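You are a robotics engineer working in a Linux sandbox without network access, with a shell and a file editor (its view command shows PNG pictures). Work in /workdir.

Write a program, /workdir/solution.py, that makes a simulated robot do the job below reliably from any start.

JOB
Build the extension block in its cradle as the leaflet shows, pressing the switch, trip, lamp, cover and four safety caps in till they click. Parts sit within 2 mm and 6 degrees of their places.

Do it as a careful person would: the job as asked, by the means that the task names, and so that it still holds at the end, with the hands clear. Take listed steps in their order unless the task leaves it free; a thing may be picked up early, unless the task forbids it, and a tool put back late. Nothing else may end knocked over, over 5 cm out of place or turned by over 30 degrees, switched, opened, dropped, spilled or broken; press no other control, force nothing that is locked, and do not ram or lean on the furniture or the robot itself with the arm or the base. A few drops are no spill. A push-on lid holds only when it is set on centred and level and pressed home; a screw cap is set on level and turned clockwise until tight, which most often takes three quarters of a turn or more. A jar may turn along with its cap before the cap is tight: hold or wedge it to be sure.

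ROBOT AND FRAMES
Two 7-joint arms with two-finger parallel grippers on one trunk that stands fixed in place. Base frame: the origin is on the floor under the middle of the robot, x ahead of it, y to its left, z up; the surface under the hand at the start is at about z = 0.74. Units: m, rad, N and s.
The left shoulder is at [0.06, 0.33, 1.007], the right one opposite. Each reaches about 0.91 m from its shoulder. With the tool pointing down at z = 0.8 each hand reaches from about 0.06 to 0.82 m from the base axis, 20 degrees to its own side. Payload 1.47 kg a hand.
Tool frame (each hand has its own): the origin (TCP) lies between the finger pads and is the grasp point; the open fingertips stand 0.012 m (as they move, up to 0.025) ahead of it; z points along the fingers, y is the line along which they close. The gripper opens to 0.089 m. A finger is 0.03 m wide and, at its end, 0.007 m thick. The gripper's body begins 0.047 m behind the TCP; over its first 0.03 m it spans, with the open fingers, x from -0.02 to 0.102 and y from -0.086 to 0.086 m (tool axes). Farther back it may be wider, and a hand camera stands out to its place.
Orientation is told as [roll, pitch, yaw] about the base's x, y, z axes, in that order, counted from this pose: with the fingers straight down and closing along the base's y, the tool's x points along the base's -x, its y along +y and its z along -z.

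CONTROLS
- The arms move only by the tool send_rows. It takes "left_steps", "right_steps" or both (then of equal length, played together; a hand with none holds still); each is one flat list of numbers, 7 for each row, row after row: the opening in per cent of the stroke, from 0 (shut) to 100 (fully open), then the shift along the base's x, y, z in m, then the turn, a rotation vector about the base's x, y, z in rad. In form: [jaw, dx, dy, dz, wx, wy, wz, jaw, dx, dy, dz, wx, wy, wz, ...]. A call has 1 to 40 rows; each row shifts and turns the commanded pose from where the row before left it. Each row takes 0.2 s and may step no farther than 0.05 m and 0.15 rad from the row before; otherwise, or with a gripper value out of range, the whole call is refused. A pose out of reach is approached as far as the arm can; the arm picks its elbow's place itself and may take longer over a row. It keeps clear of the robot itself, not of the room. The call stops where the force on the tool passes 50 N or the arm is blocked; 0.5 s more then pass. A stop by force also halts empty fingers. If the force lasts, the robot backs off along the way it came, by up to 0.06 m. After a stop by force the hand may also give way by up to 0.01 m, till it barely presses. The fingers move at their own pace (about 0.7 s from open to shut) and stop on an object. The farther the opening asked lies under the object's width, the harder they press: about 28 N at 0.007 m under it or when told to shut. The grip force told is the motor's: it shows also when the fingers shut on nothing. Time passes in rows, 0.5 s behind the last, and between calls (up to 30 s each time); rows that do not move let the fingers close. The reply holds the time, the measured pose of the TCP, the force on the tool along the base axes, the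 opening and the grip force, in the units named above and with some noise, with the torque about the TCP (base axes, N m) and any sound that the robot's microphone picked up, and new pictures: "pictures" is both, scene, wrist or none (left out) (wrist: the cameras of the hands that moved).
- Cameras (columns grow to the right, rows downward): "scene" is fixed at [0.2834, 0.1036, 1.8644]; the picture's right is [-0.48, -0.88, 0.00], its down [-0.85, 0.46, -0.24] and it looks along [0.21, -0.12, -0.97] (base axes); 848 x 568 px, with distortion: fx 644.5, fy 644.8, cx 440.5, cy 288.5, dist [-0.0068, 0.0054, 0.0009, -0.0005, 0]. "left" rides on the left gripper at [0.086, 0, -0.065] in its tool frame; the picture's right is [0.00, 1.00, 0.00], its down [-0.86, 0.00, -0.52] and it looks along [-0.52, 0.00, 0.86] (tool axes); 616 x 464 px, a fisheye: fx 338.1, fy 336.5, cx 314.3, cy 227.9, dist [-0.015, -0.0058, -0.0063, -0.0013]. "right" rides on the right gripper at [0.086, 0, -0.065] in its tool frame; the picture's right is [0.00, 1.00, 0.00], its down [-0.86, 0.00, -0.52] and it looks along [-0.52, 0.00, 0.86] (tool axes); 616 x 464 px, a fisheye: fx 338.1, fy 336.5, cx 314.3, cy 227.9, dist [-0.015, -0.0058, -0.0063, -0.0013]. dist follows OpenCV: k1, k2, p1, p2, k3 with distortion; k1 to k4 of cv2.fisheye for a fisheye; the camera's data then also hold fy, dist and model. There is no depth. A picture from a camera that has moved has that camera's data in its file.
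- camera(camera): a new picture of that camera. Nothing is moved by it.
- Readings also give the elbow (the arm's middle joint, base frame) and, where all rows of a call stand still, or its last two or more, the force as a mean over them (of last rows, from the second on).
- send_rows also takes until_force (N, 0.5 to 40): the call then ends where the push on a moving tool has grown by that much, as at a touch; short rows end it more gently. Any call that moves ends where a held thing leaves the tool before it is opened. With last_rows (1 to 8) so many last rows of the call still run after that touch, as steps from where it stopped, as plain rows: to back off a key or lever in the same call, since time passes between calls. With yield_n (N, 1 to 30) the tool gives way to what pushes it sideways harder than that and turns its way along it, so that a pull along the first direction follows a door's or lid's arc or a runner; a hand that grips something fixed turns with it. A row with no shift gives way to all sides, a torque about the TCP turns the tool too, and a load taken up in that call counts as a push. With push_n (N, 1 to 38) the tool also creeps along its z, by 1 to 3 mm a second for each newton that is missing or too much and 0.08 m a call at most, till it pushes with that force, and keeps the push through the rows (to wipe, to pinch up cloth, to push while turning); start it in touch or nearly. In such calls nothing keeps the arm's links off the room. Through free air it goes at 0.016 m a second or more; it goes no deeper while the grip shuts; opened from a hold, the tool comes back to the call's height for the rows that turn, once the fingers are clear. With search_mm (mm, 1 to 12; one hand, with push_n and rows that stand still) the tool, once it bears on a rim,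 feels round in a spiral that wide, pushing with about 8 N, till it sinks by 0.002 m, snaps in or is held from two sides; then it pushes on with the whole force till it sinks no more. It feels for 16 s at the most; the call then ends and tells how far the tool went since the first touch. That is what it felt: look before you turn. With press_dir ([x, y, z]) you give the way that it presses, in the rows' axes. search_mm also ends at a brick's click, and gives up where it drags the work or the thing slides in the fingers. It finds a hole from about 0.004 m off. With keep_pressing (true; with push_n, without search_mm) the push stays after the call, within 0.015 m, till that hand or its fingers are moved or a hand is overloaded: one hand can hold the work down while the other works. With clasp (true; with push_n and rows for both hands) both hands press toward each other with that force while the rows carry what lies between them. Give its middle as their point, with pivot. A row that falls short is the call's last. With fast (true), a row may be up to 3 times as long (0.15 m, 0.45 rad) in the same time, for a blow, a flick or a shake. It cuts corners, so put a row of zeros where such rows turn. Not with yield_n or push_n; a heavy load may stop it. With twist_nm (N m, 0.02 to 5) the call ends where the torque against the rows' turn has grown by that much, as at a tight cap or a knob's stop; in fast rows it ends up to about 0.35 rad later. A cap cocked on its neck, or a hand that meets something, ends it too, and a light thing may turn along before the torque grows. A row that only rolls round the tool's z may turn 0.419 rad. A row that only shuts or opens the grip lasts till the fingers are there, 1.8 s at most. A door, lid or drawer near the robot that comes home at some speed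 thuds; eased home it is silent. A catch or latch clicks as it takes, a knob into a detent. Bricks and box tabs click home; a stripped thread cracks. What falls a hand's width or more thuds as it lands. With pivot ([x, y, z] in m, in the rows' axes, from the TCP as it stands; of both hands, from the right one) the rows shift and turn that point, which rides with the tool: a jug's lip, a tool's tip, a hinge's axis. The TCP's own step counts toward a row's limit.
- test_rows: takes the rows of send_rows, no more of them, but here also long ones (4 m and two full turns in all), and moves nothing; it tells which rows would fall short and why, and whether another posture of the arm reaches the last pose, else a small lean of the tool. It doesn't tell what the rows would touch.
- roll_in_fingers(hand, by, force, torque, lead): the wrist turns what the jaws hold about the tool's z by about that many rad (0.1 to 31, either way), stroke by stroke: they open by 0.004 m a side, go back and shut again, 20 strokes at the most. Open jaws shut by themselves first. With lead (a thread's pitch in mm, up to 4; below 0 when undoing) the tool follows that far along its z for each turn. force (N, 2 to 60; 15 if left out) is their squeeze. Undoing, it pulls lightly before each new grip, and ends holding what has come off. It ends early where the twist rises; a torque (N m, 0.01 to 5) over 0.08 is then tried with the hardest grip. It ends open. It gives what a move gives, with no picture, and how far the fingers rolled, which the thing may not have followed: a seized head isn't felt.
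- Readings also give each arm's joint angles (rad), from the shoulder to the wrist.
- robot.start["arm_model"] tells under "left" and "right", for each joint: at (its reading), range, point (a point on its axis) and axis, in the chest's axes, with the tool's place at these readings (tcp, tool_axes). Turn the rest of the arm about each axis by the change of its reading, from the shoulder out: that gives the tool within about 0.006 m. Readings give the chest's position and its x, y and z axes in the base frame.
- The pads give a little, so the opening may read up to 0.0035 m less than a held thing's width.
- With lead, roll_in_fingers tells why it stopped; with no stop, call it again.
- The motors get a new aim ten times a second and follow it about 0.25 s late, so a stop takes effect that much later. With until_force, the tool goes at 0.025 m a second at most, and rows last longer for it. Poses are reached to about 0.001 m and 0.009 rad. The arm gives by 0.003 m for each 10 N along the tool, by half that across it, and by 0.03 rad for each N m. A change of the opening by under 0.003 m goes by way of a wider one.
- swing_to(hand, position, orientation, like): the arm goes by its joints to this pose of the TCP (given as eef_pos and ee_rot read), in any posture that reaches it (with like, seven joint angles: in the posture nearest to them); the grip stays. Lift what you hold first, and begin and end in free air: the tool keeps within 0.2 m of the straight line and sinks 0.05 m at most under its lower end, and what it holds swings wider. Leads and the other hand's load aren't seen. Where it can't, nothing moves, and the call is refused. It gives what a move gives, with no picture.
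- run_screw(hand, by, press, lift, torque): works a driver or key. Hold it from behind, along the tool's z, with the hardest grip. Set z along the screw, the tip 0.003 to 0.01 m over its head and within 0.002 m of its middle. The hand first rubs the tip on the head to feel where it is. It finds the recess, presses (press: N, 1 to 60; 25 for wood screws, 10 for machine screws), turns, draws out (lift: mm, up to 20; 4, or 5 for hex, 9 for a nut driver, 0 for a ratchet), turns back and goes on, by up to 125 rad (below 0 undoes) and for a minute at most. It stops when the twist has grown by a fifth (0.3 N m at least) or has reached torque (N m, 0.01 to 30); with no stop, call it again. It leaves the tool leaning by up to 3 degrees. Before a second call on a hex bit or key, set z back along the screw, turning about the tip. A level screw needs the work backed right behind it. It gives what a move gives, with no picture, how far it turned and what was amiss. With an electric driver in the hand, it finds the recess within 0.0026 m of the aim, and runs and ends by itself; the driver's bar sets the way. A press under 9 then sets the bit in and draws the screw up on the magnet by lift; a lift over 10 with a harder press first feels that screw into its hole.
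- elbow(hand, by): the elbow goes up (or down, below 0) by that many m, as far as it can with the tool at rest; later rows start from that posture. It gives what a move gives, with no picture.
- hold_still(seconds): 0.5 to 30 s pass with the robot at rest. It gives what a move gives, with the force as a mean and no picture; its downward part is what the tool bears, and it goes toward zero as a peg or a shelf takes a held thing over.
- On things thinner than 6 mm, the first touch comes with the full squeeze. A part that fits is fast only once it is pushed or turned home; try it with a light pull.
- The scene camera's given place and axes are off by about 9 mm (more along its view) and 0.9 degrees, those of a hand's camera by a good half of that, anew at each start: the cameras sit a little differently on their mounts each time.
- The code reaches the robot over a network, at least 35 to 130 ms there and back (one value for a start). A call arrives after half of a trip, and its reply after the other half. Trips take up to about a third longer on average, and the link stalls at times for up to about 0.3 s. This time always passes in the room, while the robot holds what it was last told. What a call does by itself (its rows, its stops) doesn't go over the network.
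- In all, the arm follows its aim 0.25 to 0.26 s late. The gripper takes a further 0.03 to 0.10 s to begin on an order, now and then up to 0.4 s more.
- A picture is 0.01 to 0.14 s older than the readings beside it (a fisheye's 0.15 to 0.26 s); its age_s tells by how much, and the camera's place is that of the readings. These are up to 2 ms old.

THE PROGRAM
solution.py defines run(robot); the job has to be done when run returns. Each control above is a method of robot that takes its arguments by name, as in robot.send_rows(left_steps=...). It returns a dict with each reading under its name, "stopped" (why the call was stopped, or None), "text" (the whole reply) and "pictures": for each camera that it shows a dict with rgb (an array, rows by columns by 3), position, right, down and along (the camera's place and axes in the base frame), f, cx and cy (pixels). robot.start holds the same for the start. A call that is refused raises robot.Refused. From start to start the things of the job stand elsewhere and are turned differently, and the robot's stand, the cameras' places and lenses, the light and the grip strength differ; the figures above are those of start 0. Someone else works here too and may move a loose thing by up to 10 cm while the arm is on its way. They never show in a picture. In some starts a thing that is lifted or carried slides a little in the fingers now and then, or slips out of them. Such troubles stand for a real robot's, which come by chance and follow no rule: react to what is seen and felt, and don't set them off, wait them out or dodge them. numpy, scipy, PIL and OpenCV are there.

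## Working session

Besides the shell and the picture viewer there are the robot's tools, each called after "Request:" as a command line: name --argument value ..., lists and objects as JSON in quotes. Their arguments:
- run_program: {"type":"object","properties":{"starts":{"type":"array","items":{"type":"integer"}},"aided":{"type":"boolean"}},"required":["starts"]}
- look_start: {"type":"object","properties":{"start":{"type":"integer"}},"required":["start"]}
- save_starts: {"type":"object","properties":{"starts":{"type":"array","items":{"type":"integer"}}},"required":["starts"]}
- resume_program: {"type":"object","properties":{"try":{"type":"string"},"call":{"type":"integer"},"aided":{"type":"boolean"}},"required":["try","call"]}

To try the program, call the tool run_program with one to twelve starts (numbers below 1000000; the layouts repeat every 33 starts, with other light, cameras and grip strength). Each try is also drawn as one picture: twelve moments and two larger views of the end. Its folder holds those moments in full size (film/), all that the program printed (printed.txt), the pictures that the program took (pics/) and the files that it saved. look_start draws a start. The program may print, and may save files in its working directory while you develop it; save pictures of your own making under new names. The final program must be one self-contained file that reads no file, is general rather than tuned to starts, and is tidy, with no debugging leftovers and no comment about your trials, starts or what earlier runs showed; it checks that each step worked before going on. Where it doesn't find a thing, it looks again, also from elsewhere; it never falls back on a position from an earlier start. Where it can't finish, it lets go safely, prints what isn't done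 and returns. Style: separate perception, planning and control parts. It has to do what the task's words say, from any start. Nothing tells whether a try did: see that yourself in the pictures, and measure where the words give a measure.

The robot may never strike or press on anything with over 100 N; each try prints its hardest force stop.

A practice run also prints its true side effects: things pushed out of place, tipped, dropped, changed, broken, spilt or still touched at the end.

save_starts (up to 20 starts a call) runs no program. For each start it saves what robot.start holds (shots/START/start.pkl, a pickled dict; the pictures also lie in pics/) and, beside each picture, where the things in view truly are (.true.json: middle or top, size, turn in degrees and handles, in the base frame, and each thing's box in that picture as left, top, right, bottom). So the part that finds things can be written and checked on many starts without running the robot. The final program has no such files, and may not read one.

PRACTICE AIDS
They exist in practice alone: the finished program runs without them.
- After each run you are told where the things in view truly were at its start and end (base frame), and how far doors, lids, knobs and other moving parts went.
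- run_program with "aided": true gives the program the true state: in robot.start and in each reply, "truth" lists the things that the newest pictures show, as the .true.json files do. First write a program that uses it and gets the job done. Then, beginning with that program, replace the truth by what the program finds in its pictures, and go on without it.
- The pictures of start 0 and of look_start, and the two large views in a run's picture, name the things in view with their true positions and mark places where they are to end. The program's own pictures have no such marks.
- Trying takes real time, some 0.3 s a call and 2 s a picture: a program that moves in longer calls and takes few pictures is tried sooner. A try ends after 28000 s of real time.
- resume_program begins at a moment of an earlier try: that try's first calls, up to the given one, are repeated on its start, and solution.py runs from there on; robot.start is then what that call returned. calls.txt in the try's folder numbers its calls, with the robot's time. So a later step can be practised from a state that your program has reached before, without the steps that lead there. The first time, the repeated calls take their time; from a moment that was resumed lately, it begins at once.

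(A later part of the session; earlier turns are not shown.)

```bash
cd /workdir; cat src/55_bench.py src/60_grasps.py src/65_plans.py
```

```text
# ======================================================================================
# Planning: the bench as far as it is known, and where there is room on it
# ======================================================================================

FINGER_CLOUD = Shape(FINGER.solids, pitch=3).cloud
LEAST_SPARE = 0.004


class Bench:
    """All that has been found so far."""

    def __init__(self):
        self.shell = self.leaflet = None
        self.loose, self.seated, self.last_seen = [], [], {}
        self.clutter = np.empty((0, 3))

    def parts(self, but=None):
        """The bodies of the seated and the loose parts."""
        return ([(kind.shape, self.shell @ seat) for kind, seat in self.seated]
                + [part.body for part in self.loose if part is not but])

    def relief(self, but=None, also=()):
        fixtures = (BOARD, self.shell), (SHELL, self.shell), (LEAFLET, self.leaflet)
        return Relief([body for body in fixtures if body[1] is not None] + self.parts(but) + list(also), self.clutter)

    def lose(self, part):
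        """A part no longer lies where it did."""
        self.loose.remove(part)
        self.last_seen[part.kind] = part.centre

    def missing(self):
        """The kinds of the parts whose places are not known."""
        known = [kind for kind, _ in self.seated] + [part.kind for part in self.loose]
        return [kind for kind in KINDS for _ in kind.seats[known.count(kind):]]


def jaw_clouds(cloud, openings, leads):
    """Points of both fingers or knuckles in the tool frame, for each of many openings."""
    one = cloud + np.stack([0 * openings, openings / 2, leads], axis=-1)[:, None]
    return np.concatenate([one, one * (-1, -1, 1)], axis=1).astype(np.float32)


def hand_cloud(opening, load=None):
    """Points all over a gripper and what it holds, in the tool frame."""
    bodies = gripper(np.eye(4), opening) + ([load.body] if load else [])
    return np.vstack([apply(pose, shape.cloud) for shape, pose in bodies])


class Relief:
    """The height of the bench at every millimetre, with margins of several widths round all things."""

    def __init__(self, bodies, clutter):
        self.heights = np.full(np.round(np.ptp(WORK_AREA, axis=0) / MM).astype(int), TABLE_TOP, np.float32)
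        for shape, pose in bodies:
            for solid in shape.solids:
                self._add(solid, pose)
        self.tight = self._grown(1, 0.7)
        np.maximum.at(self.heights, self.cells(clutter), clutter[:, 2])
        self.snug, self.roomy, self.wide = self._grown(3, 1.2), self._grown(6, 2), self._grown(8, 6)

    def cells(self, points):
        cells = ((points[..., :2] - np.float32(WORK_AREA[0])) / MM + 0.5).astype(np.int32)
        return tuple(cells[..., k].clip(0, self.heights.shape[k] - 1) for k in range(2))

    def _add(self, solid, pose):
        rows, columns = self.cells(apply(pose, solid.corners))
        window = np.s_[rows.min():rows.max() + 1, columns.min():columns.max() + 1]
        x, y = (low + cells * MM for low, cells in zip(WORK_AREA[0], np.ogrid[window]))
        top, bottom = np.inf, -np.inf
        for a, b, c, d in solid.planes @ inverse(pose):
            if c > -1e-7:
                top = np.minimum(top, -(a * x + b * y + d) / max(c, 1e-7))
            else:
                bottom = np.maximum(bottom, -(a * x + b * y + d) / c)
        self.heights[window] = np.maximum(self.heights[window], np.where(top >= bottom, top, 0))

    def _grown(self, aside, above):
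        return cv2.dilate(self.heights, np.ones((2 * aside + 1, 2 * aside + 1), np.uint8)) + np.float32(above * MM)

    def _depths(self, tools, clouds, *layers):
        """How far the clouds at each pose reach down into each layer."""
        points = apply_all(tools.astype(np.float32), clouds.astype(np.float32))
        cells = self.cells(points)
        return [(layer[cells] - points[..., 2]).max(axis=1) for layer in layers]

    def lift(self, tools, cloud, aside=25, above=15):
        """How much higher each pose has to be for a cloud to pass well clear of everything."""
        return self._depths(tools, cloud, self._grown(aside, above))[0]

    def crowding(self, tools, widths, spare=LEAST_SPARE):
        """How tight the room is at each pose for jaws that open so much wider; infinite where they would touch."""
        costs = np.zeros(len(tools))
        openings = widths + spare
        leads = np.maximum(fingertip_lead(widths), fingertip_lead(openings))
        for finger, knuckle, palm in ((FINGER.corners, KNUCKLE.corners, PALM.corners), (FINGER_CLOUD, KNUCKLE.cloud, PALM.cloud)):
            free = np.flatnonzero(np.isfinite(costs))
            for some in np.array_split(free, len(free) * len(finger) // 50000 + 1):
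                fingers, knuckles = (jaw_clouds(cloud, openings[some], leads[some]) for cloud in (finger, knuckle))
                tight, snug, roomy = self._depths(tools[some], fingers, self.tight, self.snug, self.roomy)
                (knuckles,), (body,) = (self._depths(tools[some], cloud, self.wide) for cloud in (knuckles, palm))
                costs[some] = np.where(np.max([tight, knuckles, body], axis=0) > 0, np.inf, 1.5 * (snug > 0) + 0.7 * (roomy > 0))
        return costs

    def free_spots(self, kind, rest, near):
        """For each of a dozen headings, the roomiest pose on the mat near a point."""
        room = MM * cv2.distanceTransform((self.heights < TABLE_TOP + MM).astype(np.uint8), cv2.DIST_L2, 3)
        places = np.mgrid[0.34:0.5:0.015, -0.3:0.3:0.015, TABLE_TOP:1].reshape(3, -1).T
        spots = []
        for pose in turned_copies(rest, 12):
            rooms = room[self.cells(apply(pose, kind.shape.cloud[::5]) + places[:, None])].min(axis=1)
            best = np.argmax(np.minimum(rooms, 0.06) - 0.15 * norm(places[:, :2] - near) - (rooms < 0.012))
            if rooms[best] >= 0.012:
                spots.append(shifted(pose, places[best]))
        return spots


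# ======================================================================================
# Planning: ways to hold a part
# ======================================================================================

STROKE = 0.089
STANDOFF = 0.035


class Grasps:
    """Tool poses in a part's frame, each with the width between the pads and the weakness of the hold."""

    def __init__(self, rows):
        self.poses, self.widths, self.weakness = map(np.array, zip(*rows))

    def boxes(self, chosen):
        """Middles and half sizes of boxes round all that the gripper sweeps as it comes in and shuts."""
        widths = self.widths[chosen]
        shift = np.stack([0 * widths, widths / 2, fingertip_lead(widths)], axis=-1)
        corners = [(np.array([shape.low, shape.high + LEAST_SPARE * Y]) + shift[:, None]) * (1, side, 1)
                   for shape in (FINGER, KNUCKLE) for side in BOTH]
        corners += [np.array([s.corners.min(axis=0), s.corners.max(axis=0)]) + 0 * shift[:, None] for s in PALM.solids]
        corners = np.stack(corners, axis=1)
        corners[:, :, 0, 2] -= STANDOFF
        return corners.mean(axis=2), np.ptp(corners, axis=2) / 2

    def gaps(self, first, second):
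        """The least gap between two grippers, for pairs of grasps."""
        poses, boxes, gaps = (self.poses[first], self.poses[second]), (self.boxes(first), self.boxes(second)), []
        for k in range(2):
            relative = np.linalg.solve(poses[k], poses[1 - k])
            middles = apply_all(relative, boxes[1 - k][0])
            halves = boxes[1 - k][1] @ np.abs(np.swapaxes(relative[:, :3, :3], 1, 2))
            own_middles, own_halves = (values[:, :, None] for values in boxes[k])
            gaps.append((np.abs(own_middles - middles[:, None]) - own_halves - halves[:, None]).max(axis=-1))
        return np.maximum(gaps[0], np.swapaxes(gaps[1], 1, 2)).min(axis=(1, 2))


def pinches(points, offset):
    """The sound pinches of points (tool axes, from the part's middle) with the pads' middle at that x."""
    half_pad = FINGER.solids[0].corners[:, 0].max()
    near = points[np.abs(points[:, 0] - offset) < half_pad + 0.0025]
    if len(near) == 0:
        return
    for tip in near[:, 2].min() + np.array([3, 4, 5, 6.5, 8, 10, 12, 14, 17, 20, 24]) * MM:
        if tip > min(near[:, 2].max() + 0.003, points[:, 2].min() + 0.06):
            break
        between = near[near[:, 2] < tip + 0.0015]
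        faces = between[:, 1].min(), between[:, 1].max()
        inset = np.minimum(tip - between[:, 2], half_pad - np.abs(between[:, 0] - offset))
        touching = [(inset > 0) & (np.abs(between[:, 1] - face) < 0.45 * MM) for face in faces]
        if not all(side.any() for side in touching) or faces[1] - faces[0] > STROKE - 0.012:
            continue
        low = np.max([between[side, ::2].min(axis=0) for side in touching], axis=0)
        high = np.min([between[side, ::2].max(axis=0) for side in touching], axis=0)
        opposed = ((between[:, ::2] > low - 1.5 * MM) & (between[:, ::2] < high + 1.5 * MM)).all(axis=1)
        bite = min(inset[side & opposed].max(initial=0) for side in touching)
        if bite > 0.002:
            middle = (low + high) / 2
            yield tip, faces, (0.008 / max(norm(high - low), 0.004) + (0.0045 / bite) ** 2
                               + norm(middle) / 0.04 + abs(middle[0] - offset) / 0.02)


@functools.cache
def grasps_of(kind):
    """Pinches across each axis of a part, from every side, with the camera either way round."""
    shape, rows = kind.shape, []
    for closing, angle in itertools.product((X, Y, Z), np.arange(24) * np.pi / 12):
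        ahead = turn(closing * angle) @ perpendicular(closing)
        axes = pose_of(np.transpose([np.cross(closing, ahead), closing, ahead]), shape.middle)
        points = apply(inverse(axes), shape.cloud)
        step = 0.01 if np.ptp(points[:, 0]) > 0.08 else 0.006
        count = int((np.abs(points[:, 0]).max() + 0.011) / step)
        for offset in np.arange(-count, count + 1) * step:
            for tip, (left, right), weakness in pinches(points, offset):
                origin = offset, (left + right) / 2, tip - fingertip_lead(right - left)
                rows += [(axes @ pose_of(np.diag([s, s, 1.0]), origin), right - left, weakness) for s in BOTH]
    return Grasps(rows)


# ======================================================================================
# Planning: how a part gets from where it lies to its seat
# ======================================================================================

Stance = collections.namedtuple("Stance", "hand pose tool width")
Stance.__doc__ = "Which hand holds a part, the poses of the part and of the tool, and the width between the pads."
Plan = collections.namedtuple("Plan", "cost pick handover place seats")

REGRASP_COST, HANDOVER_COST, SAME_REST_COST = 4, 5, 15
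MEETING_PLACE = np.array([0.44, 0, 0.87])
WITHDRAWAL, PRESS_GAP = 0.11, 0.005


def resembles(tools, other):
    """Which tool poses differ little from another."""
    return (norm(tools[..., :3, 3] - other[:3, 3]) < 0.025) & (np.sum(tools[..., :3, :3] * other[:3, :3], axis=(-1, -2)) > 2.85)


class Station:
    """Where a part is taken up or set down: what that costs for each hand, pose of the part, and grasp."""

    def __init__(self, planner, relief, grasps, poses, easy_tilt, extra=0.0):
        self.arms, self.grasps, self.poses = planner.arms, grasps, np.array(poses)
        tilts = np.arccos(np.clip(-self.poses[:, 2, :3] @ grasps.poses[:, :3, 2].T, -1, 1))
        self.pose_of, self.grasp_of = np.nonzero(tilts < min(1.1, 2.2 * easy_tilt))
        self.tools = self.poses[self.pose_of] @ grasps.poses[self.grasp_of]
        self.costs = np.array([arm.strain(self.tools) for arm in self.arms])
        self.costs += ((tilts / easy_tilt) ** 2 + extra)[self.pose_of, self.grasp_of]
        near = np.isfinite(self.costs).any(axis=0)
        self.costs[:, near] += relief.crowding(self.tools[near], grasps.widths[self.grasp_of[near]])
        for hand, tool in planner.failures:
            self.costs[hand, resembles(self.tools, tool)] += 2

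    def by_grasp(self):
        """The least cost for each hand and grasp."""
        least = np.full((len(self.arms), len(self.grasps.widths)), np.inf)
        for hand, costs in enumerate(self.costs):
            np.minimum.at(least[hand], self.grasp_of, costs)
        return least

    def stance(self, hand, grasp):
        """The best stance with a grasp that the arm can really take; those that it cannot are struck out."""
        options = np.flatnonzero(self.grasp_of == grasp)
        best = options[np.argmin(self.costs[hand, options])]
        tool = self.tools[best]
        if np.isfinite(self.costs[hand, best]):
            if self.arms[hand].reaches(tool, backed(tool, STANDOFF), shifted(tool, 0.08 * Z)):
                return Stance(hand, self.poses[self.pose_of[best]], tool, self.grasps.widths[grasp])
            self.costs[hand, resembles(self.tools, tool)] = np.inf
        return None


def cheapest(stations, hands=(0, 1)):
    """The cheapest way for one hand to serve all the stations with one grasp: its cost and its stances."""
    for _ in range(60):
        totals = (stations[0].grasps.weakness + sum(station.by_grasp() for station in stations))[list(hands)]
        hand, grasp = np.unravel_index(np.argmin(totals), totals.shape)
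        if np.isinf(totals[hand, grasp]):
            break
        stances = [station.stance(hands[hand], grasp) for station in stations]
        if all(stances):
            return totals[hand, grasp], stances
    return np.inf, [None] * len(stations)


class Planner:
    """Chooses hands, grasps and the places in between."""

    def __init__(self, bench, arms):
        self.bench, self.arms = bench, arms
        self.failures = []

    def _source(self, part, relief):
        """A thin part that lies a little askew may also be pinched as if it lay square."""
        kind, poses, extra = part.kind, [], []
        for pose in part.pose @ kind.twins[:3 if kind.round else 1]:
            poses.append(pose)
            extra.append(0)
            for axis in pose[:3, :3].T[np.abs(pose[2, :3]) < 0.45]:
                square = about(part.centre, shortest_turn(axis, unit(axis * (1, 1, 0)))) @ pose
                if 0.3 * MM < norm(apply(square, kind.shape.corners) - apply(pose, kind.shape.corners)).max() < 0.0035:
                    poses.append(square)
                    extra.append(0.5)
        return Station(self, relief, grasps_of(kind), poses, 0.6, np.c_[extra])

    def _mat(self, kind, rest, near, relief):
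        spots = relief.free_spots(kind, rest, near)
        return Station(self, relief, grasps_of(kind), np.reshape(spots, (-1, 4, 4)), 0.6)

    def _direct(self, source, target, extra, seats):
        cost, (pick, place) = cheapest([source, target])
        return Plan(cost + extra, pick, None, place, seats)

    def _handed_over(self, source, target, extra, seats, bound):
        """The best plan under a bound in which one hand takes the part up and the other sets it down."""
        grasps, best = source.grasps, Plan(bound, None, None, None, seats)
        for giver, taker in ((0, 1), (1, 0)):
            costs = [grasps.weakness + station.by_grasp()[hand] for station, hand in ((source, giver), (target, taker))]
            first, second = (np.argsort(cost)[:800] for cost in costs)
            totals = (costs[0][first, None] + costs[1][second] + extra + HANDOVER_COST).ravel()
            pairs = np.argsort(totals)[:min(np.sum(totals < best.cost), 150000)]
            pairs = np.array([first[pairs // len(second)], second[pairs % len(second)], pairs])
            apart = (pair for some in np.array_split(pairs, pairs.shape[1] // 2000 + 1, axis=1)
                     for pair in some.T[grasps.gaps(*some[:2]) > 0.003])
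            for given, taken, pair in itertools.islice(apart, 300):
                pick, place = source.stance(giver, given), target.stance(taker, taken)
                handover = pick and place and self._meeting(pick, place)
                if handover:
                    best = Plan(totals[pair], pick, handover, place, seats)
                    break
        return best if best.pick else best._replace(cost=np.inf)

    def _meeting(self, pick, place):
        """Stances in the air for the two grasps: each hand on its own side, the taker's camera looking down."""
        grasps = np.array([inverse(stance.pose) @ stance.tool for stance in (pick, place)])
        wrists = backed(grasps, Arm.WRIST)[:, :3, 3]
        level = shortest_turn(unit(wrists[0] - wrists[1]) * (place.hand - pick.hand), Y)
        middle = grasps[:, :3, 3].mean(axis=0)
        rotations = [turn(X * lean) @ turn(Y * roll) @ level for lean in (0, -0.35, 0.35) for roll in np.arange(16) * np.pi / 8]
        poses = np.array([pose_of(rotation, MEETING_PLACE - rotation @ middle) for rotation in rotations])
        tools = poses[:, None] @ grasps
        costs = (tools[:, 1] @ NOMINAL_MOUNT)[:, 2, 2] + np.sum(np.square(1 + tools[:, :, 2, 2]), axis=1)
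        costs += sum(self.arms[stance.hand].strain(tools[:, k]) for k, stance in enumerate((pick, place)))
        relief = self.bench.relief()
        lifts = np.max([relief.lift(tools[:, k], hand_cloud(STROKE)) for k in range(2)] + [0 * costs], axis=0)
        for best in np.argsort(costs + 10 * lifts)[:12]:
            pose = shifted(poses[best], lifts[best] * Z)
            stances = [Stance(stance.hand, pose, pose @ grasp, stance.width) for stance, grasp in zip((pick, place), grasps)]
            if all(self.arms[s.hand].reaches(s.tool, backed(s.tool, WITHDRAWAL)) for s in stances):
                return stances
        return None

    def seat(self, kind, seat, relief):
        grasps = grasps_of(kind)
        return Station(self, relief, grasps, self.bench.shell @ seat @ kind.twins, 0.38, grasps.weakness / 2)

    def plan(self, part, seat):
        """The best next move of a part: into its seat, or else to a place from where it gets there."""
        kind, relief = part.kind, self.bench.relief(but=part)
        source, target = self._source(part, relief), self.seat(kind, seat, relief)
        plans = [self._direct(source, target, 0, True)]
        if plans[0].cost > REGRASP_COST + 3:
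            near = (self.bench.shell @ seat)[:2, 3] * (1, 0.5)
            upright = self._mat(kind, kind.rests[0], near, relief)
            extra = REGRASP_COST + cheapest([target])[0]
            plans.append(self._direct(source, upright, extra, False))
            plans.append(self._handed_over(source, target, 0, True, min(plan.cost for plan in plans)))
            plans.append(self._handed_over(source, upright, extra, False, min(plan.cost for plan in plans)))
            if min(plan.cost for plan in plans) > SAME_REST_COST + extra:
                plans.append(self._direct(source, self._mat(kind, kind.nearest_rest(part.pose), near, relief), SAME_REST_COST + extra, False))
        best = min(plans, key=lambda plan: plan.cost)
        return best if np.isfinite(best.cost) else None

    def clearing(self, part):
        """A plan that takes a part out of the way, to the mat."""
        relief = self.bench.relief(but=part)
        mat = self._mat(part.kind, part.kind.nearest_rest(part.pose), part.centre[:2], self.bench.relief())
        plan = self._direct(self._source(part, relief), mat, 0, False)
        return plan if plan.pick else None

    def release(self, hand, load, width):
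        """A stance in which a hand can lay what it holds on the mat."""
        relief, kind = self.bench.relief(), load.kind
        rests = (kind.rests[:, None] @ kind.twins[::max(1, len(kind.twins) // 4)]).reshape(-1, 4, 4)
        spots = [spot for rest in rests for spot in relief.free_spots(kind, rest, MEETING_PLACE[:2])]
        poses = [shifted(spot, Z * drop) for drop in (0, 0.004) for spot in spots]
        extra = [2 - pose[2, 2] + 2 * (k >= len(spots)) for k, pose in enumerate(poses)]
        grasp = Grasps([(inverse(load.pose), width, 0)])
        return cheapest([Station(self, relief, grasp, np.reshape(poses, (-1, 4, 4)), 0.6, np.c_[extra])], (hand,))[1][0]

    def pressing(self, point):
        """A stance in which shut fingers press straight down on a point of what is seated."""
        grasp = Grasps([(pose_of(TOOL_DOWN, fingertip_lead(0) * Z), 0, 0)])
        poses = shifted(turned_copies(pose_of(self.bench.shell[:3, :3]), 12), point + PRESS_GAP * Z)
        return cheapest([Station(self, self.bench.relief(), grasp, poses, 0.6)])[1][0]

    def spare(self, part, stance):
        """How much wider than a part the jaws should open as they come in."""
        spares = np.array([0.012, 0.008, LEAST_SPARE]).clip(0, STROKE - stance.width)
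        crowding = self.bench.relief(but=part).crowding(np.array([stance.tool] * 3), np.full(3, stance.width), spares)
        return spares[np.argmin(crowding + (0, 0.4, 1.6))]
```

Request:
run_program --starts '[6,19]' --aided true

```text
start 6: the program ran to its end; ended at 1600 s after 578 calls; force stops 0; side effects: none; picture: runs/014_start6/film.png
truly, at the start (base frame, m): brass contact rail middle [0.736, 0.074, 0.756], turned 100.0 degrees; brass contact rail middle [0.627, -0.064, 0.756], turned -95.0 degrees; white terminal block middle [0.675, 0.1, 0.756], turned -25.0 degrees; grey cord entry middle [0.502, 0.064, 0.749], turned -82.0 degrees; grey outlet insert middle [0.459, 0.249, 0.755], turned -116.0 degrees; grey outlet insert middle [0.664, 0.439, 0.755], turned -9.0 degrees; grey outlet insert middle [0.438, 0.093, 0.755], turned 126.0 degrees; grey outlet insert middle [0.725, 0.371, 0.764], turned -98.0 degrees; red rocker switch middle [0.593, 0.225, 0.765], turned 21.0 degrees; black overload trip middle [0.647, 0.202, 0.765], turned -67.0 degrees; green pilot lamp middle [0.59, 0.348, 0.765], turned -166.0 degrees; white block cover middle [0.7, -0.215, 0.757], turned -90.0 degrees; orange safety cap middle [0.46, -0.257, 0.753], turned -106.0 degrees; orange safety cap middle [0.483, 0.003, 0.753], turned 88.0 degrees; orange safety cap middle [0.488, -0.206, 0.753], turned -87.0 degrees; orange safety cap middle [0.458, -0.1, 0.753], turned -70.0 degrees
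truly, at the end (base frame, m): grey cord entry middle [0.568, 0.157, 0.762], turned 90.0 degrees; grey outlet insert middle [0.567, -0.032, 0.767], turned 89.0 degrees; grey outlet insert middle [0.567, 0.049, 0.767], turned 90.0 degrees; grey outlet insert middle [0.567, -0.071, 0.767], turned -90.0 degrees; grey outlet insert middle [0.567, 0.008, 0.767], turned 89.0 degrees; red rocker switch middle [0.567, 0.113, 0.768], turned -90.0 degrees; black overload trip middle [0.556, 0.083, 0.769], turned 89.0 degrees; green pilot lamp middle [0.581, 0.083, 0.768], turned 38.0 degrees; white block cover middle [0.567, 0.026, 0.773], turned -90.0 degrees; orange safety cap middle [0.567, -0.072, 0.784], turned -90.0 degrees; orange safety cap middle [0.567, 0.048, 0.784], turned 90.0 degrees; orange safety cap middle [0.567, -0.032, 0.784], turned 91.0 degrees; orange safety cap middle [0.567, 0.008, 0.784], turned 90.0 degrees; folded blue t-shirt middle [0.4, -0.72, 0.771], turned -89.0 degrees; folded blue t-shirt middle [0.405, -0.713, 0.75], turned -91.0 degrees; green lead middle [0.667, -0.53, 0.743]
Trying again: the terminal block did not go into its seat.
Trying again: the cover does not lie as it seemed to.
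Trying again: the cover did not go into its seat.
Trying again: the cover did not go into its seat.
Trying again: the cover did not go into its seat.
Trying again: the cover did not go into its seat.
Trying again: the cover did not go into its seat.
Trying again: the safety cap did not go into its seat.
Trying again: the safety cap did not go into its seat.
The extension block is built.

start 19: the program ran to its end; ended at 984 s after 396 calls; force stops 0; side effects: none; picture: runs/014_start19/film.png
truly, at the start (base frame, m): brass contact rail middle [0.674, -0.364, 0.756], turned -179.0 degrees; brass contact rail middle [0.644, -0.227, 0.756], turned -91.0 degrees; white terminal block middle [0.669, -0.191, 0.756], turned -7.0 degrees; grey cord entry middle [0.692, -0.032, 0.758], turned 103.0 degrees; grey outlet insert middle [0.414, 0.292, 0.755], turned -1.0 degrees; grey outlet insert middle [0.697, -0.107, 0.764], turned 11.0 degrees; grey outlet insert middle [0.751, 0.241, 0.755], turned 44.0 degrees; grey outlet insert middle [0.437, 0.007, 0.755], turned -119.0 degrees; red rocker switch middle [0.594, -0.035, 0.765], turned 143.0 degrees; black overload trip middle [0.683, 0.283, 0.756], turned -42.0 degrees; green pilot lamp middle [0.662, 0.176, 0.765], turned 120.0 degrees; white block cover middle [0.664, -0.458, 0.757], turned 175.0 degrees; orange safety cap middle [0.419, -0.188, 0.753], turned 73.0 degrees; orange safety cap middle [0.443, -0.339, 0.753], turned -137.0 degrees; orange safety cap middle [0.443, -0.27, 0.753], turned 36.0 degrees; orange safety cap middle [0.426, -0.438, 0.753], turned -48.0 degrees
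truly, at the end (base frame, m): grey outlet insert middle [0.523, -0.102, 0.767], turned 90.0 degrees; grey outlet insert middle [0.524, -0.222, 0.767], turned -90.0 degrees; grey outlet insert middle [0.523, -0.142, 0.767], turned 90.0 degrees; grey outlet insert middle [0.523, -0.182, 0.767], turned -91.0 degrees; red rocker switch middle [0.523, -0.037, 0.769], turned 90.0 degrees; black overload trip middle [0.512, -0.067, 0.769], turned -90.0 degrees; green pilot lamp middle [0.537, -0.067, 0.768], turned 112.0 degrees; white block cover middle [0.523, -0.124, 0.773], turned -90.0 degrees; orange safety cap middle [0.523, -0.102, 0.784], turned -90.0 degrees; orange safety cap middle [0.523, -0.182, 0.784], turned -90.0 degrees; orange safety cap middle [0.523, -0.142, 0.784], turned 90.0 degrees; orange safety cap middle [0.523, -0.222, 0.784], turned 90.0 degrees; yellow lead middle [0.617, 0.425, 0.743]; blue lead middle [0.637, -0.6, 0.743]; green lead middle [0.617, -0.68, 0.743]; red lead middle [0.637, 0.351, 0.743]
Trying again: the terminal block did not go into its seat.
Trying again: the fingers did not get hold of the outlet insert.
Trying again: the fingers did not get hold of the outlet insert.
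Trying again: the fingers did not get hold of the outlet insert.
The extension block is built.
```

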